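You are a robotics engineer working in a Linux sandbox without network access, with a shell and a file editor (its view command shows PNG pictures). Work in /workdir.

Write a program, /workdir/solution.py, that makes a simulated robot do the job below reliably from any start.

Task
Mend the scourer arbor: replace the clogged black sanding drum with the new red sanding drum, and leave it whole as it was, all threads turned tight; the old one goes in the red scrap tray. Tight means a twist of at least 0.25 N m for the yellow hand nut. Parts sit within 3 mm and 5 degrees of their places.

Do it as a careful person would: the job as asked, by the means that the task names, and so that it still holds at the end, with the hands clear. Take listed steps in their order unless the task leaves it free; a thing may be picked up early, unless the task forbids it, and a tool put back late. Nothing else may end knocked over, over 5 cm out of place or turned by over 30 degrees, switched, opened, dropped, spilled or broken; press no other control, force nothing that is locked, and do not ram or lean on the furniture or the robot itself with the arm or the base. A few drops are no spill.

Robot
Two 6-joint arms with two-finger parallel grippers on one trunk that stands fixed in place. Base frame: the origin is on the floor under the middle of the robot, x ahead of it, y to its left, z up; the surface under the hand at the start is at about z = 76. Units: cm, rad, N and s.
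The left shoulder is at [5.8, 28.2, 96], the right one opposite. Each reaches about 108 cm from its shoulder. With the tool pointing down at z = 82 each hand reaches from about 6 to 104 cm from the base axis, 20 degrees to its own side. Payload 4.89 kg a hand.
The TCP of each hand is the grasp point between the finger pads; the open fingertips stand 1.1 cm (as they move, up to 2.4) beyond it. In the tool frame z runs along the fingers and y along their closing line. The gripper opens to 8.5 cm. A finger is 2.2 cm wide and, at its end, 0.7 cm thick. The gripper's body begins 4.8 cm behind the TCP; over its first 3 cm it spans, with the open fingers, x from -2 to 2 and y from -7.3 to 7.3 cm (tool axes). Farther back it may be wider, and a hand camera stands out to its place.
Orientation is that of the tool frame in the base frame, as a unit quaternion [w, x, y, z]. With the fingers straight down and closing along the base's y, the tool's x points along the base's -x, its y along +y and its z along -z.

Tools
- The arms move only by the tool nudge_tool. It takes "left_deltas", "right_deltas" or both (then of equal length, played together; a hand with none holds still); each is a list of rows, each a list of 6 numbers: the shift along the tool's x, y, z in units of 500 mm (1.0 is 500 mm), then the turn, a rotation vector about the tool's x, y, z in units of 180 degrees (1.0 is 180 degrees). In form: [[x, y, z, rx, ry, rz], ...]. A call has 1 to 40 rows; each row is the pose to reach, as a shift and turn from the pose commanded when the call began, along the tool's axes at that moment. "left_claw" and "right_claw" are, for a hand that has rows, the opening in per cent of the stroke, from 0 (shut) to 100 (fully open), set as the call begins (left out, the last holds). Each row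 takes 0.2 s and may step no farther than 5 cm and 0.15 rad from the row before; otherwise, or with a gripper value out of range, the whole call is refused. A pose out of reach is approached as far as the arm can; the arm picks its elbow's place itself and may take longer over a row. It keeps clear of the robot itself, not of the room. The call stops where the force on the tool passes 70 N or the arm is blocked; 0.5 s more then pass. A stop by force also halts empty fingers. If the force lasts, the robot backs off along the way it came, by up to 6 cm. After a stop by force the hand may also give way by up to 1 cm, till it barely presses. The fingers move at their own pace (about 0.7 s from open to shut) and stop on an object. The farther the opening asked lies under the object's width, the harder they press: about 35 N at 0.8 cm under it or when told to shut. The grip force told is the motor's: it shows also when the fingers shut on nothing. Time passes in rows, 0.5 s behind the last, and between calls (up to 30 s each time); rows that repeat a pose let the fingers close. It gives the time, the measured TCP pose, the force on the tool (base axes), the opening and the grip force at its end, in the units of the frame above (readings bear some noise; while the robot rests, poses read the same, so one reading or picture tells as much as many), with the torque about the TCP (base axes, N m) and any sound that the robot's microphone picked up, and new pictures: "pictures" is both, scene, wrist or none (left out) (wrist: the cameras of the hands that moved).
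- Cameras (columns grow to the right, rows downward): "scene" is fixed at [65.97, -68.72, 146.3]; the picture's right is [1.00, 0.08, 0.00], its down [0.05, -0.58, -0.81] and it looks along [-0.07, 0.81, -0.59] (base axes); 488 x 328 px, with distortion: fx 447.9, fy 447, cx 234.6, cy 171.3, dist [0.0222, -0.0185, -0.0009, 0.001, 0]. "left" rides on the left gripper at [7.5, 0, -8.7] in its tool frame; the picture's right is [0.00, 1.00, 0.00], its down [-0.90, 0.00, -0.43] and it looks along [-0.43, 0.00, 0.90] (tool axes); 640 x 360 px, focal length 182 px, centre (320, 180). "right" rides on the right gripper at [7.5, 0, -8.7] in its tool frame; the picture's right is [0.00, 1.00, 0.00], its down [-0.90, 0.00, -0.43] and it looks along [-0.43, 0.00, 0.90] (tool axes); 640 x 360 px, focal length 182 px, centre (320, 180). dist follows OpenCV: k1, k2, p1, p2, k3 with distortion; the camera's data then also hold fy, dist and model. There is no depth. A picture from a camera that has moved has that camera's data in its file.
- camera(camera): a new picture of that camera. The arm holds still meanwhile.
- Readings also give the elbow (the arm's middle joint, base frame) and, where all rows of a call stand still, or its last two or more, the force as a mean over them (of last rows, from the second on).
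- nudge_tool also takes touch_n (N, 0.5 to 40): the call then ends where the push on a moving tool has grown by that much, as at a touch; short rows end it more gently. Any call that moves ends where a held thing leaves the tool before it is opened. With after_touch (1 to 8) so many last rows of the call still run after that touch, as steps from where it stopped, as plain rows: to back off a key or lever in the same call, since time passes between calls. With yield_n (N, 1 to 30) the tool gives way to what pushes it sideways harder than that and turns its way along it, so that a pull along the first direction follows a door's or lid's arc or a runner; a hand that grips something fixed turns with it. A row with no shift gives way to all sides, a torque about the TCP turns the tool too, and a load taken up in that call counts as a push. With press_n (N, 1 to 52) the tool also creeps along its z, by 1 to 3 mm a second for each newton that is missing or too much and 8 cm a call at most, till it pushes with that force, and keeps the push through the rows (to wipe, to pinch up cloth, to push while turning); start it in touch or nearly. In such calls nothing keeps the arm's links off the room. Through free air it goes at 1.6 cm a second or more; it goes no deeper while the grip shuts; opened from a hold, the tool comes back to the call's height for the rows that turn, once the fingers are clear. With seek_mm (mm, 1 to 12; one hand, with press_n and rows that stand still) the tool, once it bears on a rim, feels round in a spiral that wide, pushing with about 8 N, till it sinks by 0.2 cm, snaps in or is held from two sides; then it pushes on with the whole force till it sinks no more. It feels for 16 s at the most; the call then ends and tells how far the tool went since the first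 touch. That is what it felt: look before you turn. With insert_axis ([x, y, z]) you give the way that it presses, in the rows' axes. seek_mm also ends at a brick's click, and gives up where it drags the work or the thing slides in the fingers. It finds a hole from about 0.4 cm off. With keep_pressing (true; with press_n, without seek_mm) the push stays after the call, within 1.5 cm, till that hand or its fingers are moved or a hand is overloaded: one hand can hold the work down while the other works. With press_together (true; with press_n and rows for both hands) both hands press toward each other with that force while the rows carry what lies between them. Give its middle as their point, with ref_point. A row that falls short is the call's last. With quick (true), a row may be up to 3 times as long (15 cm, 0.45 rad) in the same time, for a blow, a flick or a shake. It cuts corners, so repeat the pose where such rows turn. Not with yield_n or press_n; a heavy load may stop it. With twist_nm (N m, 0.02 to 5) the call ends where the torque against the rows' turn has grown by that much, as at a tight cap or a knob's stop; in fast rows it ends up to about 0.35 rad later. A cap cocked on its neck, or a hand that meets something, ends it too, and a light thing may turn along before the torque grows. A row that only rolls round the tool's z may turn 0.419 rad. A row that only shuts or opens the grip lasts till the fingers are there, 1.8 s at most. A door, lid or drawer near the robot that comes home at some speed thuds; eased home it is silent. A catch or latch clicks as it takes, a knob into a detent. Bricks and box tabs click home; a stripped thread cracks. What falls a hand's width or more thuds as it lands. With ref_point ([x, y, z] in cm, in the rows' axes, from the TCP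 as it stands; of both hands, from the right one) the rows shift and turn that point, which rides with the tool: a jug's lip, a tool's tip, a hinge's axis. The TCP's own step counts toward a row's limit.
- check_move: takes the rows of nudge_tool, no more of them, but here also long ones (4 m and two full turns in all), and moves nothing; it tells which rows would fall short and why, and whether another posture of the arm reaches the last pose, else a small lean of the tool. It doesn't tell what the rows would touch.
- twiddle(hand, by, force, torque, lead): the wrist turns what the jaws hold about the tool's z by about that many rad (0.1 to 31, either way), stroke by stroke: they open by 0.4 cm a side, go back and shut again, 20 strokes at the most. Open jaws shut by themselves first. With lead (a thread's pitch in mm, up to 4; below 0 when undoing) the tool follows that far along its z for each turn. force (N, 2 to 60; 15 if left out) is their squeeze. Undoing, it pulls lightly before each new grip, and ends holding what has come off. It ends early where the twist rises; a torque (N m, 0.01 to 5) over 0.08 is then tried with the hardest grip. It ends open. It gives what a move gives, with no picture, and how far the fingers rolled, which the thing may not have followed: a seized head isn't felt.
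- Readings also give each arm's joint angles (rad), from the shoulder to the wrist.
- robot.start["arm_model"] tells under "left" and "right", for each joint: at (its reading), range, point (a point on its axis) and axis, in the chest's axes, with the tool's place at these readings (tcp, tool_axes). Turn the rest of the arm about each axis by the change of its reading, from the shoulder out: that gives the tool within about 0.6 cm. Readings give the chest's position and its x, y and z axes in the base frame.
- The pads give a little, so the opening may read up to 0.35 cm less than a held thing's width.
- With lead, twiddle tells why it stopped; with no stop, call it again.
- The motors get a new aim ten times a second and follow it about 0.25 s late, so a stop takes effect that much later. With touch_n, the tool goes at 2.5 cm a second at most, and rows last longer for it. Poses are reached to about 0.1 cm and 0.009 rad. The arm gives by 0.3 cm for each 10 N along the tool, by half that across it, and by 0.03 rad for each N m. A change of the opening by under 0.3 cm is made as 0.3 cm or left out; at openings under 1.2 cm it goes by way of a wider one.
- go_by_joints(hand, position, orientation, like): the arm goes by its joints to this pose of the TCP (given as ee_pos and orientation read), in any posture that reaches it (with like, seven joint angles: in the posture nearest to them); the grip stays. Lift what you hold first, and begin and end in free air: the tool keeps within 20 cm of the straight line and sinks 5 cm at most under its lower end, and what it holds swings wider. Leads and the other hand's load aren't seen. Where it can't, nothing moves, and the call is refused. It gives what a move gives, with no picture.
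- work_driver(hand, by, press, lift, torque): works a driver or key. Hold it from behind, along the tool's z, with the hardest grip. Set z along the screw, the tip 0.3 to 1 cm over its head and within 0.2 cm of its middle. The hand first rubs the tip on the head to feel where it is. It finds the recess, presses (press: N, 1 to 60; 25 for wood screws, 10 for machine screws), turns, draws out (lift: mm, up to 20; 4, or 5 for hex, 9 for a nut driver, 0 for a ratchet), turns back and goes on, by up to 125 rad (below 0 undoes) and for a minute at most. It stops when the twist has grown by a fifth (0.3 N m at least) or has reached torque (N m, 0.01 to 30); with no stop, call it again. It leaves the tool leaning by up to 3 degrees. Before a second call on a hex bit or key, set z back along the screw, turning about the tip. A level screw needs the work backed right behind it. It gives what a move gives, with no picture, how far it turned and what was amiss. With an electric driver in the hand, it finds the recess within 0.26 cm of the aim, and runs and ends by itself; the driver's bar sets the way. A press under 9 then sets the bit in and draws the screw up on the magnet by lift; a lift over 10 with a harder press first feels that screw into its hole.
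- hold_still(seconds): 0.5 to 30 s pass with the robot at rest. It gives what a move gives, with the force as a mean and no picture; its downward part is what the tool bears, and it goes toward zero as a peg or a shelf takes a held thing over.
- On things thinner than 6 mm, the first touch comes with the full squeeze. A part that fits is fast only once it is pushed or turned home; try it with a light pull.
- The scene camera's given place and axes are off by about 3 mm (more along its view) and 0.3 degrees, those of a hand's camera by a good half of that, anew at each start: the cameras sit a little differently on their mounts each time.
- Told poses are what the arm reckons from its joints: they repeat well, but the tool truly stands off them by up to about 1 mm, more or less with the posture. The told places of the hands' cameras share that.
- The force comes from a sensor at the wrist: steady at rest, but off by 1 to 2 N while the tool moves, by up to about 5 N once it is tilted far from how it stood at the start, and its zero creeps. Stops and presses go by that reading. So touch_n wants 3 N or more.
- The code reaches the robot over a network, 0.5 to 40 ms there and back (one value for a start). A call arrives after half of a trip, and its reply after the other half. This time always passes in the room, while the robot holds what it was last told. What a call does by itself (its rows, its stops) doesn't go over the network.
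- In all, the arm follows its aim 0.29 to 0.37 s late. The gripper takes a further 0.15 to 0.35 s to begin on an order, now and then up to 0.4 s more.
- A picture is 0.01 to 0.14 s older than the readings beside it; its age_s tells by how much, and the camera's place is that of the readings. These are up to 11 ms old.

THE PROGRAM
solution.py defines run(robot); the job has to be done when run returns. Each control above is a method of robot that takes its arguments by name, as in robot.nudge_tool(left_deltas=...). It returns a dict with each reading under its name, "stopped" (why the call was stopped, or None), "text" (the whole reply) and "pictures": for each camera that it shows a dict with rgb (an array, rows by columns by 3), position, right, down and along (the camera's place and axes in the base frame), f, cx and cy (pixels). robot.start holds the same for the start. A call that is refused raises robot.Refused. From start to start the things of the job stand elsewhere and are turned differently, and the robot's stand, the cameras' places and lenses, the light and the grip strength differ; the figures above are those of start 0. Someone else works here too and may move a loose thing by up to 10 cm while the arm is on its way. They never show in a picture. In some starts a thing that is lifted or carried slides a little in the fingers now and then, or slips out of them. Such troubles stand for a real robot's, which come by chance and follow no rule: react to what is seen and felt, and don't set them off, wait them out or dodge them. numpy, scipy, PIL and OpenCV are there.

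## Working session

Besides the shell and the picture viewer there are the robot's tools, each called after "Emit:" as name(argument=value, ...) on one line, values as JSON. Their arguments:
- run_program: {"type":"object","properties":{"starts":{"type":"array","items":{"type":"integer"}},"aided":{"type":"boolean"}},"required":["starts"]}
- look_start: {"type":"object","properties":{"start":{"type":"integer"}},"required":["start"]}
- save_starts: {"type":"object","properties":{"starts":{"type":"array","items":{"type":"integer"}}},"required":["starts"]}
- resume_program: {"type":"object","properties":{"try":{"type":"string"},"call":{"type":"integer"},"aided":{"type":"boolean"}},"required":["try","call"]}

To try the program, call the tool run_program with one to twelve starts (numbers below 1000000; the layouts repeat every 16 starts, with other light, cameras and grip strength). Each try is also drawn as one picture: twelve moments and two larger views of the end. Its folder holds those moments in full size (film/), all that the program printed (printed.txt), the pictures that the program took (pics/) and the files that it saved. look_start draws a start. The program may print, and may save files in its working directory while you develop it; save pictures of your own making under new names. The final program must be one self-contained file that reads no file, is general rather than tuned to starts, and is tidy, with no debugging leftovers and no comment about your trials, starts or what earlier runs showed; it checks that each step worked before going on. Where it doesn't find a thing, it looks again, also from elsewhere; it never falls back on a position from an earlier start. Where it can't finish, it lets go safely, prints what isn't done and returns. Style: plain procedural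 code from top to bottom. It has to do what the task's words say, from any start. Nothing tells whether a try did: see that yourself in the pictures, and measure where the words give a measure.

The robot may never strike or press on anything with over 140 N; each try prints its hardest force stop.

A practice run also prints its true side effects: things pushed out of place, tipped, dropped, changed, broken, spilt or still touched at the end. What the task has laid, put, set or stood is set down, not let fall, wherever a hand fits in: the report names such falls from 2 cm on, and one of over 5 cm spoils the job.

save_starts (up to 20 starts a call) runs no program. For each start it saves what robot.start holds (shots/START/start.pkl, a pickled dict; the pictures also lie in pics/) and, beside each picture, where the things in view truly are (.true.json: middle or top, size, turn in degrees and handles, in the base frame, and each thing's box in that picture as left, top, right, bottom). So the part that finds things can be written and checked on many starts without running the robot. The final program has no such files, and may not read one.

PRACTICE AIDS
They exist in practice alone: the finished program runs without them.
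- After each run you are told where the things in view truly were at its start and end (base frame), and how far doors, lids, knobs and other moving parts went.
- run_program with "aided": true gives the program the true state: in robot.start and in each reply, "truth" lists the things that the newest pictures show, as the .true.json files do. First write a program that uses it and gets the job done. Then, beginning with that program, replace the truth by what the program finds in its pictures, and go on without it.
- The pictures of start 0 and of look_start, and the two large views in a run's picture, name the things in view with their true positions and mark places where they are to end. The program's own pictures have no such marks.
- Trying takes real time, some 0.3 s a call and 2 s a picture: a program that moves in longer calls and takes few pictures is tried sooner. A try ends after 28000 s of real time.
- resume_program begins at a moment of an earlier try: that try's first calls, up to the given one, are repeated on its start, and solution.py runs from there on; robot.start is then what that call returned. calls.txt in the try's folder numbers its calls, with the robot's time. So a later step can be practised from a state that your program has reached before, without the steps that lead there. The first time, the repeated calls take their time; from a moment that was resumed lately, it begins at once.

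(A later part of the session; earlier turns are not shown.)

View /workdir/pics/m.png

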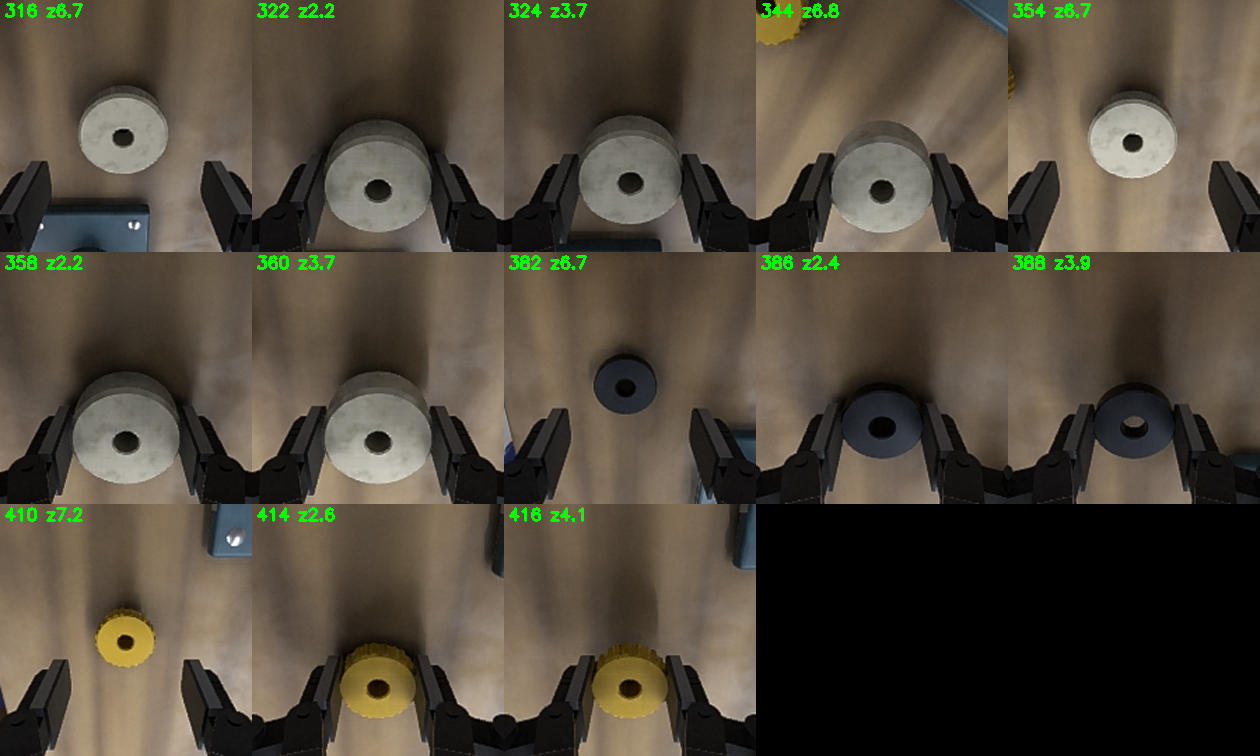

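Emit:
run_program(starts=[144,145,146,147,148,149,150,151,152,153,154,155])

```text
start 144: the program ran to its end; ended at 1026 s after 343 calls; force stops 0; side effects: none; picture: runs/042_start144/film.png
truly, at the start (base frame, cm): new red sanding drum middle [57.1, -12.9, 77.5], turned 39.0 degrees; blue sanding drum middle [61.0, -1.0, 85.0], turned -90.0 degrees; felt bob middle [61.0, -1.0, 88.4], turned -90.0 degrees; arbor flange middle [61.0, -1.0, 89.9], turned -90.0 degrees; yellow hand nut middle [61.0, -1.0, 91.3], turned -90.0 degrees; clogged black sanding drum middle [61.0, -1.0, 81.1], turned -90.0 degrees; red scrap tray top [51.0, 24.0, 76.4], turned -90.0 degrees; low carton front flap middle [81.2, -26.0, 81.9], turned to -60.0 degrees (shut 0.0, open 150.0); low carton left flap middle [91.5, -11.5, 91.4], turned to 110.0 degrees (shut 0.0, open 150.0); red scrap tray middle [51.0, 24.0, 77.5], turned -90.0 degrees; low carton middle [91.5, -26.0, 80.7], turned -90.0 degrees; low carton right flap middle [91.5, -44.5, 86.2], turned to 176.0 degrees (shut 0.0, open 150.0)
truly, at the end (base frame, cm): new red sanding drum middle [61.0, -1.0, 81.1], turned 53.0 degrees; blue sanding drum middle [61.0, -1.0, 85.0], turned -92.0 degrees; felt bob middle [61.0, -1.0, 88.4], turned -90.0 degrees; arbor flange middle [61.0, -1.0, 89.9], turned -90.0 degrees; yellow hand nut middle [61.0, -1.0, 91.3], turned -49.0 degrees; clogged black sanding drum middle [51.0, 24.6, 77.9], turned -90.0 degrees; red scrap tray top [51.0, 24.0, 76.4], turned -90.0 degrees; low carton left flap middle [91.5, -11.5, 91.4], turned to 110.0 degrees (shut 0.0, open 150.0); low carton front flap middle [81.2, -26.0, 81.9], turned to -60.0 degrees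 (shut 0.0, open 150.0)
truly, parts that move: low carton front flap turns from 0 (shut) to 150 (open) degrees: -60 at the start, -60 to -60 on the way, -60 at the end; low carton left flap turns from 0 (shut) to 150 (open) degrees: 110 at the start, 110 to 110 on the way, 110 at the end; low carton right flap turns from 0 (shut) to 150 (open) degrees: 176 at the start, 176 to 176 on the way, 176 at the end; low carton back flap turns from 0 (shut) to 150 (open) degrees: 125 at the start, 125 to 125 on the way, 125 at the end
Done: the arbor is whole, its nut bears 0.38 N m, and the old drum is in the tray.

start 145: the program ran to its end; ended at 1018 s after 343 calls; force stops 0; side effects: none; picture: runs/042_start145/film.png
truly, at the start (base frame, cm): new red sanding drum middle [64.6, -15.4, 77.5], turned 142.0 degrees; blue sanding drum middle [76.0, 4.0, 85.0], turned -90.0 degrees; felt bob middle [76.0, 4.0, 88.4], turned -90.0 degrees; arbor flange middle [76.0, 4.0, 89.9], turned -90.0 degrees; yellow hand nut middle [76.0, 4.0, 91.3], turned -90.0 degrees; clogged black sanding drum middle [76.0, 4.0, 81.1], turned -90.0 degrees; red scrap tray top [66.0, 29.0, 76.4], turned -90.0 degrees; red scrap tray middle [66.0, 29.0, 77.5], turned -90.0 degrees
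truly, at the end (base frame, cm): new red sanding drum middle [76.0, 3.9, 81.1], turned 136.0 degrees; blue sanding drum middle [76.0, 4.0, 85.0], turned -90.0 degrees; felt bob middle [76.0, 4.0, 88.4], turned -89.0 degrees; arbor flange middle [76.0, 4.0, 89.9], turned -90.0 degrees; yellow hand nut middle [76.0, 4.0, 91.3], turned -68.0 degrees; clogged black sanding drum middle [66.1, 29.1, 77.9], turned -95.0 degrees; red scrap tray top [66.0, 29.0, 76.4], turned -90.0 degrees; low carton left flap middle [106.5, -6.5, 91.4], turned to 110.0 degrees (shut 0.0, open 150.0); low carton front flap middle [96.2, -21.0, 81.9], turned to -60.0 degrees (shut 0.0, open 150.0)
truly, parts that move: low carton front flap turns from 0 (shut) to 150 (open) degrees: -60 at the start, -60 to -60 on the way, -60 at the end; low carton left flap turns from 0 (shut) to 150 (open) degrees: 110 at the start, 110 to 110 on the way, 110 at the end; low carton right flap turns from 0 (shut) to 150 (open) degrees: 176 at the start, 176 to 176 on the way, 176 at the end
Done: the arbor is whole, its nut bears 0.39 N m, and the old drum is in the tray.

start 146: the program ran to its end; ended at 1322 s after 524 calls; force stops 0; side effects: none; picture: runs/042_start146/film.png
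truly, at the start (base frame, cm): new red sanding drum middle [72.1, -14.5, 77.5], turned -123.0 degrees; blue sanding drum middle [66.0, -1.0, 85.0], turned -90.0 degrees; felt bob middle [66.0, -1.0, 88.4], turned -90.0 degrees; arbor flange middle [66.0, -1.0, 89.9], turned -90.0 degrees; yellow hand nut middle [66.0, -1.0, 91.3], turned -90.0 degrees; clogged black sanding drum middle [66.0, -1.0, 81.1], turned -90.0 degrees; red scrap tray top [56.0, 24.0, 76.4], turned -90.0 degrees; red scrap tray middle [56.0, 24.0, 77.5], turned -90.0 degrees
truly, at the end (base frame, cm): new red sanding drum middle [66.0, -1.0, 81.1], turned -128.0 degrees; blue sanding drum middle [66.0, -1.0, 85.0], turned -102.0 degrees; felt bob middle [66.0, -1.0, 88.4], turned -97.0 degrees; arbor flange middle [66.0, -1.0, 89.9], turned -91.0 degrees; yellow hand nut middle [66.0, -1.0, 91.3], turned 95.0 degrees; clogged black sanding drum middle [55.9, 24.3, 77.9], turned -90.0 degrees; red scrap tray top [56.0, 24.0, 76.4], turned -90.0 degrees; low carton left flap middle [96.5, -11.5, 91.4], turned to 110.0 degrees (shut 0.0, open 150.0); low carton front flap middle [86.2, -26.0, 81.9], turned to -60.0 degrees (shut 0.0, open 150.0)
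truly, parts that move: low carton left flap turns from 0 (shut) to 150 (open) degrees: 110 at the start, 110 to 110 on the way, 110 at the end; low carton front flap turns from 0 (shut) to 150 (open) degrees: -60 at the start, -60 to -60 on the way, -60 at the end; low carton right flap turns from 0 (shut) to 150 (open) degrees: 176 at the start, 176 to 176 on the way, 176 at the end; low carton back flap turns from 0 (shut) to 150 (open) degrees: 125 at the start, 125 to 125 on the way, 125 at the end
The nut: it slipped out of the fingers. Looking again.
The nut: it did not come to rest on the bench. Looking again.
Done: the arbor is whole, its nut bears 0.43 N m, and the old drum is in the tray.

start 147: the program ran to its end; ended at 1040 s after 360 calls; force stops 0; side effects: none; picture: runs/042_start147/film.png
truly, at the start (base frame, cm): new red sanding drum middle [61.6, -23.6, 77.5], turned -95.0 degrees; arbor spacer middle [56.0, -1.0, 83.2], turned -90.0 degrees; blue sanding drum middle [56.0, -1.0, 85.0], turned -90.0 degrees; felt bob middle [56.0, -1.0, 88.4], turned -90.0 degrees; arbor flange middle [56.0, -1.0, 89.9], turned -90.0 degrees; yellow hand nut middle [56.0, -1.0, 91.3], turned -90.0 degrees; clogged black sanding drum middle [56.0, -1.0, 81.1], turned -90.0 degrees; red scrap tray top [46.0, 24.0, 76.4], turned -90.0 degrees; red scrap tray middle [46.0, 24.0, 77.5], turned -90.0 degrees; low carton front flap middle [76.2, -26.0, 81.9], turned to -60.0 degrees (shut 0.0, open 150.0)
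truly, at the end (base frame, cm): new red sanding drum middle [56.0, -1.0, 81.1], turned -110.0 degrees; arbor spacer middle [56.0, -1.0, 83.2], turned -94.0 degrees; blue sanding drum middle [56.0, -1.0, 85.0], turned -90.0 degrees; felt bob middle [56.0, -1.0, 88.4], turned -87.0 degrees; arbor flange middle [56.0, -1.0, 89.9], turned -95.0 degrees; yellow hand nut middle [56.0, -1.0, 91.3], turned -63.0 degrees; clogged black sanding drum middle [45.9, 24.6, 77.9], turned -90.0 degrees; red scrap tray top [46.0, 24.0, 76.4], turned -90.0 degrees; low carton left flap middle [86.5, -11.5, 91.4], turned to 110.0 degrees (shut 0.0, open 150.0); low carton front flap middle [76.2, -26.0, 81.9], turned to -60.0 degrees (shut 0.0, open 150.0)
truly, parts that move: low carton front flap turns from 0 (shut) to 150 (open) degrees: -60 at the start, -60 to -60 on the way, -60 at the end; low carton left flap turns from 0 (shut) to 150 (open) degrees: 110 at the start, 110 to 110 on the way, 110 at the end; low carton right flap turns from 0 (shut) to 150 (open) degrees: 176 at the start, 176 to 176 on the way, 176 at the end; low carton back flap turns from 0 (shut) to 150 (open) degrees: 125 at the start, 125 to 125 on the way, 125 at the end
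Done: the arbor is whole, its nut bears 0.35 N m, and the old drum is in the tray.

start 148: the program ran to its end; ended at 1332 s after 540 calls; force stops 0; side effects: none; picture: runs/042_start148/film.png
truly, at the start (base frame, cm): new red sanding drum middle [71.3, -18.3, 77.5], turned -179.0 degrees; blue sanding drum middle [71.0, 4.0, 85.0], turned -90.0 degrees; felt bob middle [71.0, 4.0, 88.4], turned -90.0 degrees; arbor flange middle [71.0, 4.0, 89.9], turned -90.0 degrees; yellow hand nut middle [71.0, 4.0, 91.3], turned -90.0 degrees; clogged black sanding drum middle [71.0, 4.0, 81.1], turned -90.0 degrees; red scrap tray top [61.0, 29.0, 76.4], turned -90.0 degrees; red scrap tray middle [61.0, 29.0, 77.5], turned -90.0 degrees
truly, at the end (base frame, cm): new red sanding drum middle [71.0, 4.0, 81.1], turned 174.0 degrees; blue sanding drum middle [71.0, 4.0, 85.0], turned -125.0 degrees; felt bob middle [71.0, 4.0, 88.4], turned -102.0 degrees; arbor flange middle [71.0, 4.0, 89.9], turned -91.0 degrees; yellow hand nut middle [71.0, 4.0, 91.3], turned -58.0 degrees; clogged black sanding drum middle [61.1, 29.6, 77.9], turned -90.0 degrees; red scrap tray top [61.0, 29.0, 76.4], turned -90.0 degrees; low carton left flap middle [101.5, -6.5, 91.4], turned to 110.0 degrees (shut 0.0, open 150.0); low carton front flap middle [91.2, -21.0, 81.9], turned to -60.0 degrees (shut 0.0, open 150.0)
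truly, parts that move: low carton left flap turns from 0 (shut) to 150 (open) degrees: 110 at the start, 110 to 110 on the way, 110 at the end; low carton front flap turns from 0 (shut) to 150 (open) degrees: -60 at the start, -60 to -60 on the way, -60 at the end; low carton right flap turns from 0 (shut) to 150 (open) degrees: 176 at the start, 176 to 176 on the way, 176 at the end; low carton back flap turns from 0 (shut) to 150 (open) degrees: 125 at the start, 125 to 125 on the way, 125 at the end
Done: the arbor is whole, its nut bears 0.60 N m, and the old drum is in the tray.

start 149: the program ran to its end; ended at 1067 s after 385 calls; force stops 0; side effects: none; picture: runs/042_start149/film.png
truly, at the start (base frame, cm): new red sanding drum middle [80.0, -17.2, 77.5], turned -88.0 degrees; blue sanding drum middle [76.0, -1.0, 85.0], turned -90.0 degrees; felt bob middle [76.0, -1.0, 88.4], turned -90.0 degrees; arbor flange middle [76.0, -1.0, 89.9], turned -90.0 degrees; yellow hand nut middle [76.0, -1.0, 91.3], turned -90.0 degrees; clogged black sanding drum middle [76.0, -1.0, 81.1], turned -90.0 degrees; red scrap tray top [66.0, 24.0, 76.4], turned -90.0 degrees; red scrap tray middle [66.0, 24.0, 77.5], turned -90.0 degrees
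truly, at the end (base frame, cm): new red sanding drum middle [76.0, -1.1, 81.1], turned -87.0 degrees; blue sanding drum middle [76.0, -1.0, 85.0], turned -90.0 degrees; felt bob middle [76.0, -1.0, 88.4], turned -75.0 degrees; arbor flange middle [76.0, -1.0, 89.9], turned -91.0 degrees; yellow hand nut middle [76.0, -1.0, 91.3], turned -54.0 degrees; clogged black sanding drum middle [66.1, 24.4, 77.9], turned -90.0 degrees; red scrap tray top [66.0, 24.0, 76.4], turned -90.0 degrees; low carton left flap middle [106.5, -11.5, 91.4], turned to 110.0 degrees (shut 0.0, open 150.0); low carton front flap middle [96.2, -26.0, 81.9], turned to -60.0 degrees (shut 0.0, open 150.0)
truly, parts that move: low carton left flap turns from 0 (shut) to 150 (open) degrees: 110 at the start, 110 to 110 on the way, 110 at the end; low carton front flap turns from 0 (shut) to 150 (open) degrees: -60 at the start, -60 to -60 on the way, -60 at the end; low carton right flap turns from 0 (shut) to 150 (open) degrees: 176 at the start, 176 to 176 on the way, 176 at the end; low carton back flap turns from 0 (shut) to 150 (open) degrees: 125 at the start, 125 to 125 on the way, 125 at the end
The felt bob: it is not where it was seen. Looking again.
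Done: the arbor is whole, its nut bears 0.38 N m, and the old drum is in the tray.

start 150: the program ran to its end; ended at 1226 s after 458 calls; force stops 0; side effects: none; picture: runs/042_start150/film.png
truly, at the start (base frame, cm): new red sanding drum middle [49.1, -14.9, 77.5], turned -171.0 degrees; blue sanding drum middle [61.0, -1.0, 85.0], turned -90.0 degrees; felt bob middle [61.0, -1.0, 88.4], turned -90.0 degrees; arbor flange middle [61.0, -1.0, 89.9], turned -90.0 degrees; yellow hand nut middle [61.0, -1.0, 91.3], turned -90.0 degrees; clogged black sanding drum middle [61.0, -1.0, 81.1], turned -90.0 degrees; red scrap tray top [51.0, 24.0, 76.4], turned -90.0 degrees; red scrap tray middle [51.0, 24.0, 77.5], turned -90.0 degrees; low carton front flap middle [81.2, -26.0, 81.9], turned to -60.0 degrees (shut 0.0, open 150.0); low carton left flap middle [91.5, -11.5, 91.4], turned to 110.0 degrees (shut 0.0, open 150.0)
truly, at the end (base frame, cm): new red sanding drum middle [61.0, -1.0, 81.1], turned -169.0 degrees; blue sanding drum middle [61.0, -1.0, 85.0], turned -92.0 degrees; felt bob middle [61.0, -1.0, 88.4], turned -90.0 degrees; arbor flange middle [61.0, -1.0, 89.9], turned -90.0 degrees; yellow hand nut middle [61.0, -1.0, 91.3], turned -63.0 degrees; clogged black sanding drum middle [51.1, 24.5, 77.9], turned -90.0 degrees; red scrap tray top [51.0, 24.0, 76.4], turned -90.0 degrees; low carton left flap middle [91.5, -11.5, 91.4], turned to 110.0 degrees (shut 0.0, open 150.0); low carton front flap middle [81.2, -26.0, 81.9], turned to -60.0 degrees (shut 0.0, open 150.0)
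truly, parts that move: low carton front flap turns from 0 (shut) to 150 (open) degrees: -60 at the start, -60 to -60 on the way, -60 at the end; low carton left flap turns from 0 (shut) to 150 (open) degrees: 110 at the start, 110 to 110 on the way, 110 at the end; low carton right flap turns from 0 (shut) to 150 (open) degrees: 176 at the start, 176 to 176 on the way, 176 at the end; low carton back flap turns from 0 (shut) to 150 (open) degrees: 125 at the start, 125 to 125 on the way, 125 at the end
The lower spacer: it is not where it was seen. Looking again.
Done: the arbor is whole, its nut bears 0.39 N m, and the old drum is in the tray.

start 151: the program ran to its end; ended at 561 s after 189 calls; force stops 0; side effects: none; picture: runs/042_start151/film.png
truly, at the start (base frame, cm): new red sanding drum middle [47.8, -12.1, 77.5], turned -144.0 degrees; arbor spacer middle [61.0, 4.0, 83.2], turned -90.0 degrees; blue sanding drum middle [61.0, 4.0, 85.0], turned -90.0 degrees; felt bob middle [61.0, 4.0, 88.4], turned -90.0 degrees; arbor flange middle [61.0, 4.0, 89.9], turned -90.0 degrees; yellow hand nut middle [61.0, 4.0, 91.3], turned -90.0 degrees; clogged black sanding drum middle [61.0, 4.0, 81.1], turned -90.0 degrees; red scrap tray top [51.0, 29.0, 76.4], turned -90.0 degrees; red scrap tray middle [51.0, 29.0, 77.5], turned -90.0 degrees; low carton front flap middle [81.2, -21.0, 81.9], turned to -60.0 degrees (shut 0.0, open 150.0); low carton left flap middle [91.5, -6.5, 91.4], turned to 110.0 degrees (shut 0.0, open 150.0)
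truly, at the end (base frame, cm): new red sanding drum middle [78.1, 17.3, 78.8], turned -25.0 degrees; arbor spacer middle [66.0, -17.9, 76.6], turned -90.0 degrees; blue sanding drum middle [45.9, 5.0, 77.2], turned -90.0 degrees; arbor spacer middle [50.9, -3.0, 76.6], turned -90.0 degrees; felt bob middle [49.9, 14.0, 77.0], turned -90.0 degrees; arbor flange middle [65.0, 18.0, 76.5], turned -90.0 degrees; yellow hand nut middle [59.0, -11.2, 76.9], turned -18.0 degrees; clogged black sanding drum middle [51.3, 29.4, 77.9], turned -90.0 degrees; red scrap tray top [51.1, 29.0, 76.4], turned -90.0 degrees; red scrap tray middle [51.1, 29.0, 77.5], turned -90.0 degrees
truly, parts that move: low carton front flap turns from 0 (shut) to 150 (open) degrees: -60 at the start, -60 to -60 on the way, -60 at the end; low carton left flap turns from 0 (shut) to 150 (open) degrees: 110 at the start, 110 to 110 on the way, 110 at the end; low carton right flap turns from 0 (shut) to 150 (open) degrees: 176 at the start, 176 to 176 on the way, 176 at the end; low carton back flap turns from 0 (shut) to 150 (open) degrees: 125 at the start, 125 to 125 on the way, 125 at the end
The new drum: it slipped out of the fingers. Looking again.
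Stopped: the new drum was not found. Not done: fit the new drum; fit the lower spacer; fit the blue drum; fit the upper spacer; fit the felt bob; fit the flange; fit the nut; see that the old drum is in the tray.

start 152: the program ran to its end; ended at 997 s after 349 calls; force stops 0; side effects: none; picture: runs/042_start152/film.png
truly, at the start (base frame, cm): new red sanding drum middle [60.2, -5.8, 77.5], turned -180.0 degrees; arbor spacer middle [66.0, 4.0, 83.2], turned -90.0 degrees; blue sanding drum middle [66.0, 4.0, 85.0], turned -90.0 degrees; felt bob middle [66.0, 4.0, 88.4], turned -90.0 degrees; arbor flange middle [66.0, 4.0, 89.9], turned -90.0 degrees; yellow hand nut middle [66.0, 4.0, 91.3], turned -90.0 degrees; clogged black sanding drum middle [66.0, 4.0, 81.1], turned -90.0 degrees; red scrap tray top [56.0, 29.0, 76.4], turned -90.0 degrees; red scrap tray middle [56.0, 29.0, 77.5], turned -90.0 degrees
truly, at the end (base frame, cm): new red sanding drum middle [66.0, 4.0, 81.1], turned -180.0 degrees; arbor spacer middle [66.0, 4.0, 83.2], turned -90.0 degrees; blue sanding drum middle [66.0, 4.0, 85.0], turned -90.0 degrees; felt bob middle [66.0, 4.0, 88.4], turned -91.0 degrees; arbor flange middle [66.0, 4.0, 89.9], turned -91.0 degrees; yellow hand nut middle [66.0, 4.0, 91.3], turned -64.0 degrees; clogged black sanding drum middle [56.0, 29.5, 77.9], turned -90.0 degrees; red scrap tray top [56.0, 29.0, 76.4], turned -90.0 degrees; low carton left flap middle [96.5, -6.5, 91.4], turned to 110.0 degrees (shut 0.0, open 150.0); low carton front flap middle [86.2, -21.0, 81.9], turned to -60.0 degrees (shut 0.0, open 150.0); arbor leaflet middle [93.1, 15.3, 89.3], turned -47.0 degrees
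truly, parts that move: low carton front flap turns from 0 (shut) to 150 (open) degrees: -60 at the start, -60 to -60 on the way, -60 at the end; low carton left flap turns from 0 (shut) to 150 (open) degrees: 110 at the start, 110 to 110 on the way, 110 at the end; low carton right flap turns from 0 (shut) to 150 (open) degrees: 176 at the start, 176 to 176 on the way, 176 at the end; low carton back flap turns from 0 (shut) to 150 (open) degrees: 125 at the start, 125 to 125 on the way, 125 at the end
Done: the arbor is whole, its nut bears 0.34 N m, and the old drum is in the tray.

start 153: the program ran to its end; ended at 1005 s after 340 calls; force stops 0; side effects: none; picture: runs/042_start153/film.png
truly, at the start (base frame, cm): new red sanding drum middle [66.0, -17.2, 77.5], turned 111.0 degrees; arbor spacer middle [61.0, -1.0, 83.2], turned -90.0 degrees; blue sanding drum middle [61.0, -1.0, 85.0], turned -90.0 degrees; felt bob middle [61.0, -1.0, 88.4], turned -90.0 degrees; arbor flange middle [61.0, -1.0, 89.9], turned -90.0 degrees; yellow hand nut middle [61.0, -1.0, 91.3], turned -90.0 degrees; clogged black sanding drum middle [61.0, -1.0, 81.1], turned -90.0 degrees; red scrap tray top [51.0, 24.0, 76.4], turned -90.0 degrees; red scrap tray middle [51.0, 24.0, 77.5], turned -90.0 degrees; low carton front flap middle [81.2, -26.0, 81.9], turned to -60.0 degrees (shut 0.0, open 150.0)
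truly, at the end (base frame, cm): new red sanding drum middle [61.0, -1.0, 81.1], turned 110.0 degrees; arbor spacer middle [61.0, -1.0, 83.2], turned -95.0 degrees; blue sanding drum middle [61.0, -1.0, 85.0], turned -93.0 degrees; felt bob middle [61.0, -1.0, 88.4], turned -90.0 degrees; arbor flange middle [61.0, -1.1, 89.9], turned -90.0 degrees; yellow hand nut middle [61.0, -1.0, 91.3], turned -63.0 degrees; clogged black sanding drum middle [51.3, 24.5, 77.9], turned -90.0 degrees; red scrap tray top [51.1, 24.0, 76.4], turned -90.0 degrees; low carton left flap middle [91.5, -11.5, 91.4], turned to 110.0 degrees (shut 0.0, open 150.0); low carton front flap middle [81.2, -26.0, 81.9], turned to -60.0 degrees (shut 0.0, open 150.0)
truly, parts that move: low carton front flap turns from 0 (shut) to 150 (open) degrees: -60 at the start, -60 to -60 on the way, -60 at the end; low carton left flap turns from 0 (shut) to 150 (open) degrees: 110 at the start, 110 to 110 on the way, 110 at the end; low carton right flap turns from 0 (shut) to 150 (open) degrees: 176 at the start, 176 to 176 on the way, 176 at the end; low carton back flap turns from 0 (shut) to 150 (open) degrees: 125 at the start, 125 to 125 on the way, 125 at the end
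Done: the arbor is whole, its nut bears 0.38 N m, and the old drum is in the tray.

start 154: the program ran to its end; ended at 1109 s after 396 calls; force stops 0; side effects: none; picture: runs/042_start154/film.png
truly, at the start (base frame, cm): new red sanding drum middle [60.8, -23.7, 77.5], turned -155.0 degrees; blue sanding drum middle [66.0, -1.0, 85.0], turned -90.0 degrees; felt bob middle [66.0, -1.0, 88.4], turned -90.0 degrees; arbor flange middle [66.0, -1.0, 89.9], turned -90.0 degrees; yellow hand nut middle [66.0, -1.0, 91.3], turned -90.0 degrees; clogged black sanding drum middle [66.0, -1.0, 81.1], turned -90.0 degrees; red scrap tray top [56.0, 24.0, 76.4], turned -90.0 degrees; red scrap tray middle [56.0, 24.0, 77.5], turned -90.0 degrees
truly, at the end (base frame, cm): new red sanding drum middle [66.0, -1.0, 81.1], turned -156.0 degrees; blue sanding drum middle [66.0, -1.0, 85.0], turned -86.0 degrees; felt bob middle [66.0, -1.0, 88.4], turned -90.0 degrees; arbor flange middle [66.0, -1.0, 89.9], turned -90.0 degrees; yellow hand nut middle [66.0, -1.0, 91.3], turned -48.0 degrees; clogged black sanding drum middle [56.0, 24.4, 77.9], turned -90.0 degrees; red scrap tray top [56.0, 24.0, 76.4], turned -90.0 degrees; low carton left flap middle [96.5, -11.5, 91.4], turned to 110.0 degrees (shut 0.0, open 150.0); low carton front flap middle [86.2, -26.0, 81.9], turned to -60.0 degrees (shut 0.0, open 150.0); arbor leaflet middle [92.9, 11.5, 89.3], turned -46.0 degrees
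truly, parts that move: low carton front flap turns from 0 (shut) to 150 (open) degrees: -60 at the start, -60 to -60 on the way, -60 at the end; low carton left flap turns from 0 (shut) to 150 (open) degrees: 110 at the start, 110 to 110 on the way, 110 at the end; low carton right flap turns from 0 (shut) to 150 (open) degrees: 176 at the start, 176 to 176 on the way, 176 at the end; low carton back flap turns from 0 (shut) to 150 (open) degrees: 125 at the start, 125 to 125 on the way, 125 at the end
The blue drum: it is not where it was seen. Looking again.
Done: the arbor is whole, its nut bears 0.43 N m, and the old drum is in the tray.

start 155: the program ran to its end; ended at 1054 s after 347 calls; force stops 0; side effects: none; picture: runs/042_start155/film.png
truly, at the start (base frame, cm): new red sanding drum middle [46.0, -23.6, 77.5], turned 18.0 degrees; blue sanding drum middle [56.0, -1.0, 85.0], turned -90.0 degrees; felt bob middle [56.0, -1.0, 88.4], turned -90.0 degrees; arbor flange middle [56.0, -1.0, 89.9], turned -90.0 degrees; yellow hand nut middle [56.0, -1.0, 91.3], turned -90.0 degrees; clogged black sanding drum middle [56.0, -1.0, 81.1], turned -90.0 degrees; red scrap tray top [46.0, 24.0, 76.4], turned -90.0 degrees; red scrap tray middle [46.0, 24.0, 77.5], turned -90.0 degrees; arbor leaflet middle [85.7, 11.4, 89.3], turned -46.0 degrees; low carton front flap middle [76.2, -26.0, 81.9], turned to -60.0 degrees (shut 0.0, open 150.0)
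truly, at the end (base frame, cm): new red sanding drum middle [56.0, -1.0, 81.1], turned 14.0 degrees; blue sanding drum middle [56.0, -1.0, 85.0], turned -90.0 degrees; felt bob middle [56.0, -1.0, 88.4], turned -90.0 degrees; arbor flange middle [56.0, -1.0, 89.9], turned -90.0 degrees; yellow hand nut middle [56.0, -1.0, 91.3], turned -59.0 degrees; clogged black sanding drum middle [46.5, 24.8, 77.9], turned -91.0 degrees; red scrap tray top [46.2, 24.0, 76.4], turned -90.0 degrees; low carton left flap middle [86.5, -11.5, 91.4], turned to 110.0 degrees (shut 0.0, open 150.0); low carton front flap middle [76.2, -26.0, 81.9], turned to -60.0 degrees (shut 0.0, open 150.0)
truly, parts that move: low carton front flap turns from 0 (shut) to 150 (open) degrees: -60 at the start, -60 to -60 on the way, -60 at the end; low carton left flap turns from 0 (shut) to 150 (open) degrees: 110 at the start, 110 to 110 on the way, 110 at the end; low carton right flap turns from 0 (shut) to 150 (open) degrees: 176 at the start, 176 to 176 on the way, 176 at the end; low carton back flap turns from 0 (shut) to 150 (open) degrees: 125 at the start, 125 to 125 on the way, 125 at the end
Done: the arbor is whole, its nut bears 0.49 N m, and the old drum is in the tray.
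```

```bash
cd /workdir; ls runs/042_start151/pics/*.png | xargs -n1 basename | tail -9 | tr '\n' ' '; tail -32 runs/042_start151/calls.txt | tr '\n' ';'; python3 - <<'E'
import glob,cv2,numpy as np,os
fs=sorted(glob.glob('runs/042_start151/pics/*_right.png'))[-6:]
ims=[]
for f in fs:
    im=cv2.imread(f); cv2.putText(im,os.path.basename(f),(4,16),0,0.55,(0,255,0),2); ims.append(im)
cv2.imwrite('pics/m.png',np.vstack([np.hstack(ims[i:i+2]) for i in (0,2,4)]))
E
```

```text
186_right.png 190_right.png 194_right.png 196_right.png 203_right.png 205_right.png 208_right.png 210_right.png 212_right.png 158 508.3 s nudge_tool;159 513.0 s nudge_tool;160 515.1 s nudge_tool;161 515.1 s camera;162 516.3 s nudge_tool;163 516.3 s camera;164 521.0 s nudge_tool;165 522.7 s nudge_tool;166 522.8 s camera;167 523.9 s nudge_tool;168 526.8 s nudge_tool;169 529.3 s nudge_tool;170 529.3 s camera;171 531.1 s nudge_tool;172 531.2 s camera;173 533.5 s nudge_tool;174 535.5 s hold_still;175 537.6 s hold_still;176 539.2 s nudge_tool;177 543.0 s nudge_tool;178 545.2 s nudge_tool;179 545.2 s camera;180 547.7 s nudge_tool;181 547.7 s camera;182 551.1 s nudge_tool;183 551.1 s camera;184 553.9 s nudge_tool;185 554.0 s camera;186 556.0 s nudge_tool;187 556.0 s camera;188 559.3 s hold_still;189 560.9 s nudge_tool;
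```

View /workdir/pics/m.png

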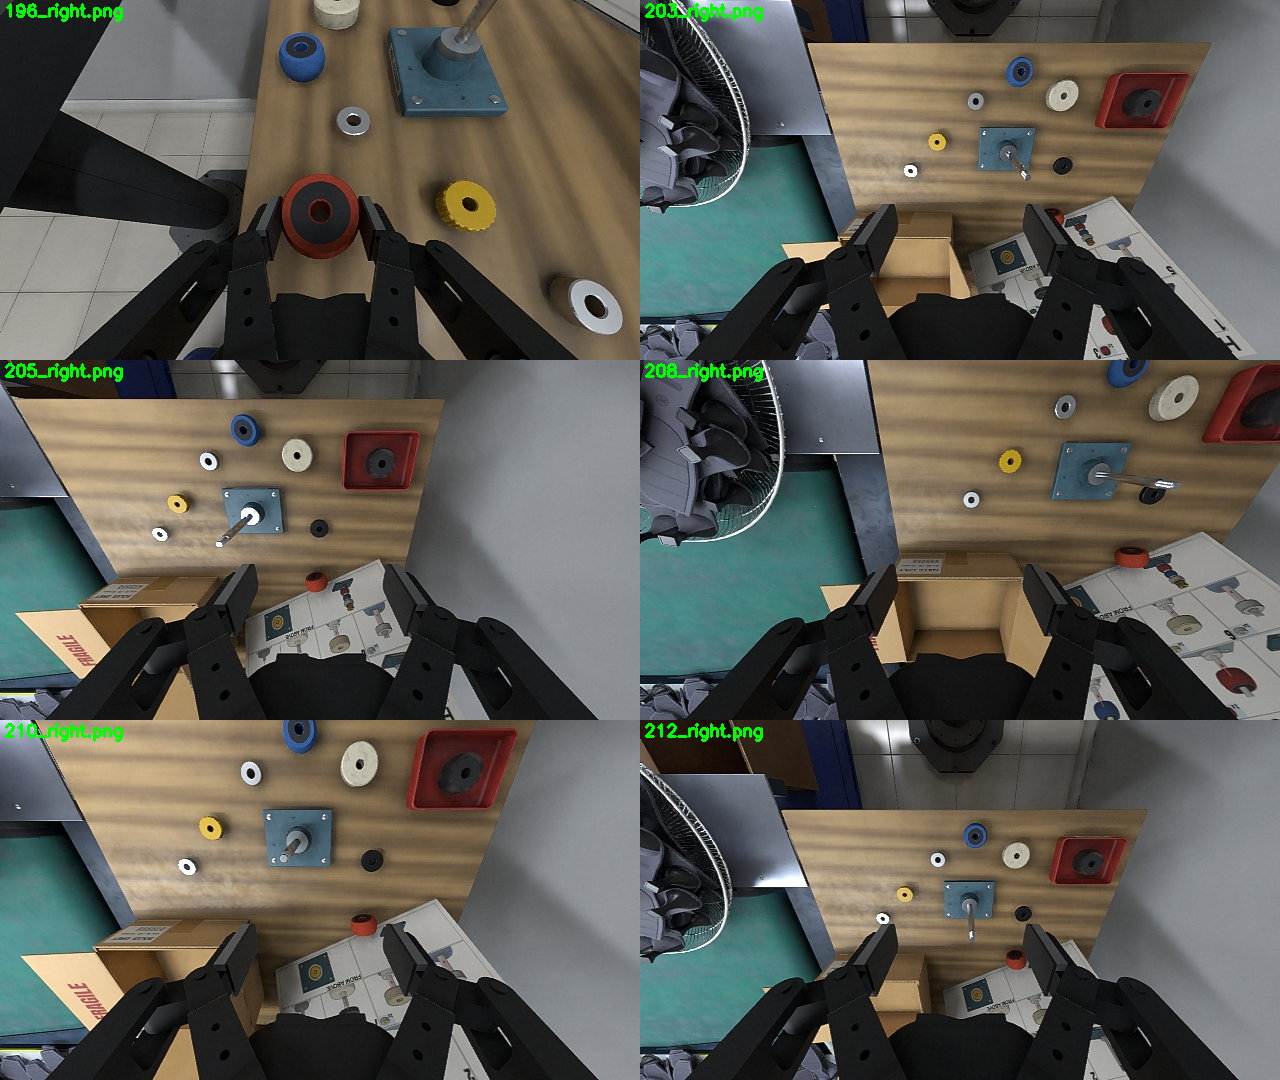

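View /workdir/runs/042_start146/film.png

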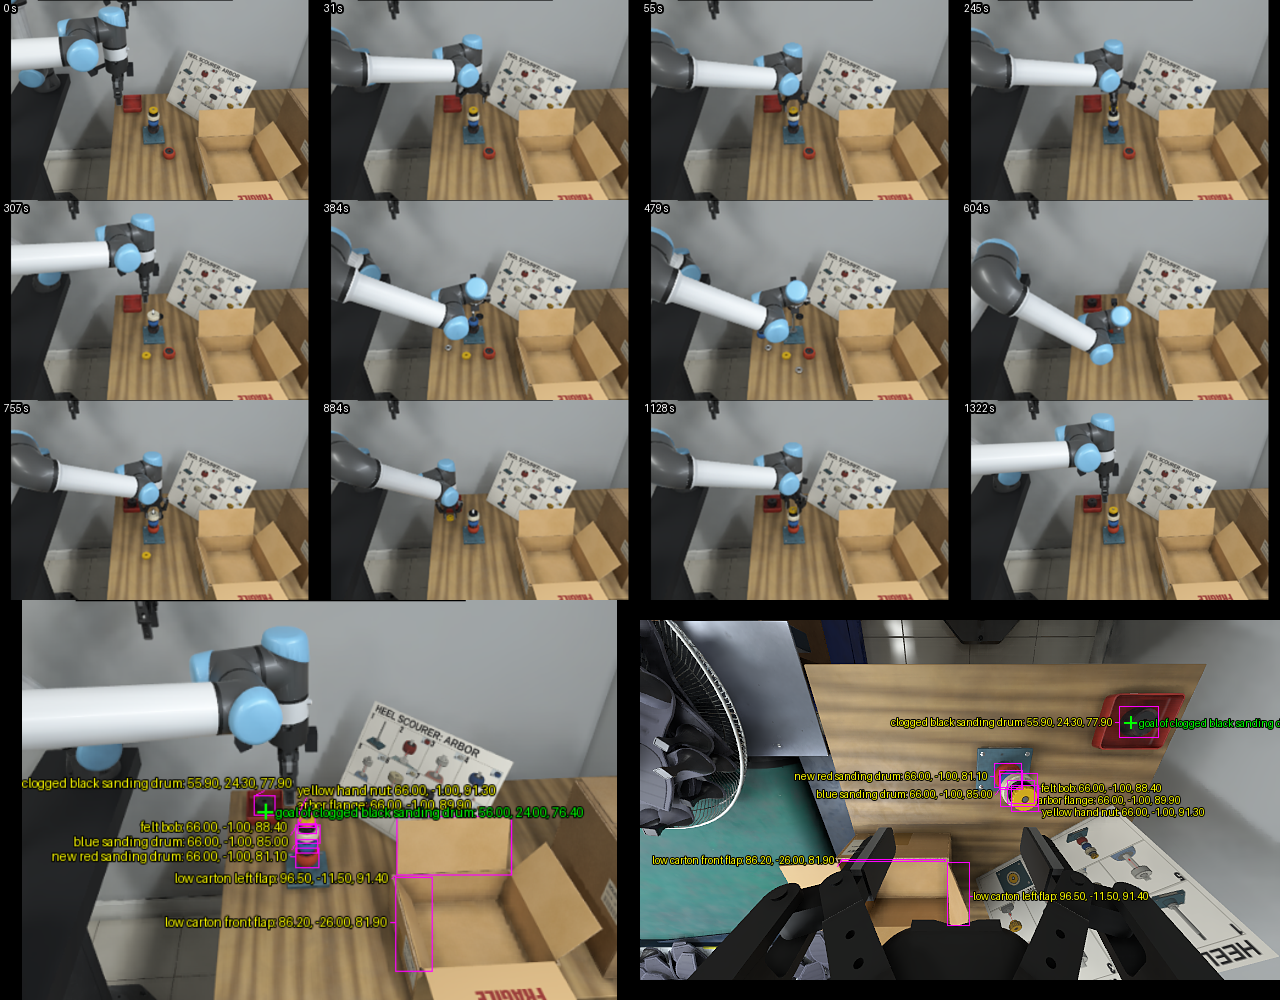

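```bash
cd /workdir && cmp dev/main.py solution.py && wc -l solution.py && ls dev | head -80 && cat dev/chk122.py
```

```text
1110 solution.py
cal.pkl
cal0.py
cal_data.py
cal_eval.py
chk122.py
chk129.py
col.py
col2.py
cover.py
crops.py
depth.pkl
exp.py
far.py
far_check.py
feat_far.py
geo.py
handgeo.py
inject.py
inject_nut.py
kin.py
last.py
lib0.py
lib1.py
main.py
main_v1.py
main_v2.py
main_v3.py
main_v4.py
main_v5.py
main_v6.py
main_v7_tilts.py
main_v8.py
main_v8b.py
main_v9.py
mkresume.py
mont.py
ortho.py
probe.py
resume.py
showmaps.py
simpath.py
stat_aim.py
stat_depth.py
stat_face.py
stat_moves.py
stat_rod.py
stat_thread.py
stat_tight.py
strip_tail.py
study_carton.py
t1.py
t101.py
t2.py
t3.py
t4.py
t5.py
t6.py
t7.py
t97.png
t97.py
t_bad.py
tail.py
tail2.py
tail3.py
tail4.py
test_askew.py
test_far.py
test_hand.py
test_loose.py
test_park.py
test_rod.py
test_vis.py
tr.sh
vis0.py
wristgeo.png
wristgeo.py
import sys, json, numpy as np, cv2
sys.path.insert(0,'dev'); import main as M
np.set_printoptions(precision=2, suppress=True, linewidth=200)
def load(run,n):
    d=json.load(open(f'{run}/pics/{n:03d}_right.json')); d['rgb']=cv2.imread(f'{run}/pics/{n:03d}_right.png')[...,::-1].copy()
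    d['position']=np.array(d['position']); return d
def tool(d):
    r,dn,al=[np.array(d[k]) for k in ('right','down','along')]
    C=np.array([[0,1,0],[-0.9026,0,-0.4305],[-0.4305,0,0.9026]])
    axes=np.array([r,dn,al]).T@C
    return d['position']-axes@np.array([7.5,0,-8.7]), axes
if __name__=='__main__':
    M.now.update(wood=M.WOOD,hand='right',mount=np.zeros(6))
    run='runs/037_start122'; name='blue drum'; ims=[]
    for n in (272,319,355,393):
        d=load(run,n); v=M.analyse(d); tcp,axes=tool(d)
        exp=tcp+axes@M.grip_offset(name,45)
        seen=M.fit_part(v,name,exp,1.2,1.6)
        print(n,'exp',exp,'seen',seen, None if seen is None else seen-exp)
        sight=exp+M.UP*2.4-v['position']; sight/=-sight[2]
        for dz in np.arange(-2,2.1,0.4):
            g=M.grid(exp+sight*dz,0.8,0.04); s=np.sqrt(M.rim_strength(v,name,g)).mean(axis=1)
            print('   dz',round(-dz,1),round(s.max(),3),g[s.argmax()]-exp-sight*dz)
        k=5; im=cv2.resize(d['rgb'][150:270,260:380],None,fx=k,fy=k,interpolation=cv2.INTER_CUBIC); raw=im.copy()
        for p,c in ((exp,(0,255,0)),(seen,(255,0,0))):
            if p is None: continue
            for r in M.PARTS[name]['rims']:
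                for q in (M.project(v,p+M.ring(r,2.4,40))-(260,150))*k: cv2.circle(im,tuple(int(x) for x in q),1,c,-1)
        cv2.putText(im,str(n),(4,16),0,0.6,(0,255,0),2); ims.append(im)
    cv2.imwrite('pics/s122.png',np.vstack([np.hstack(ims[:2]),np.hstack(ims[2:])])[...,::-1])
```

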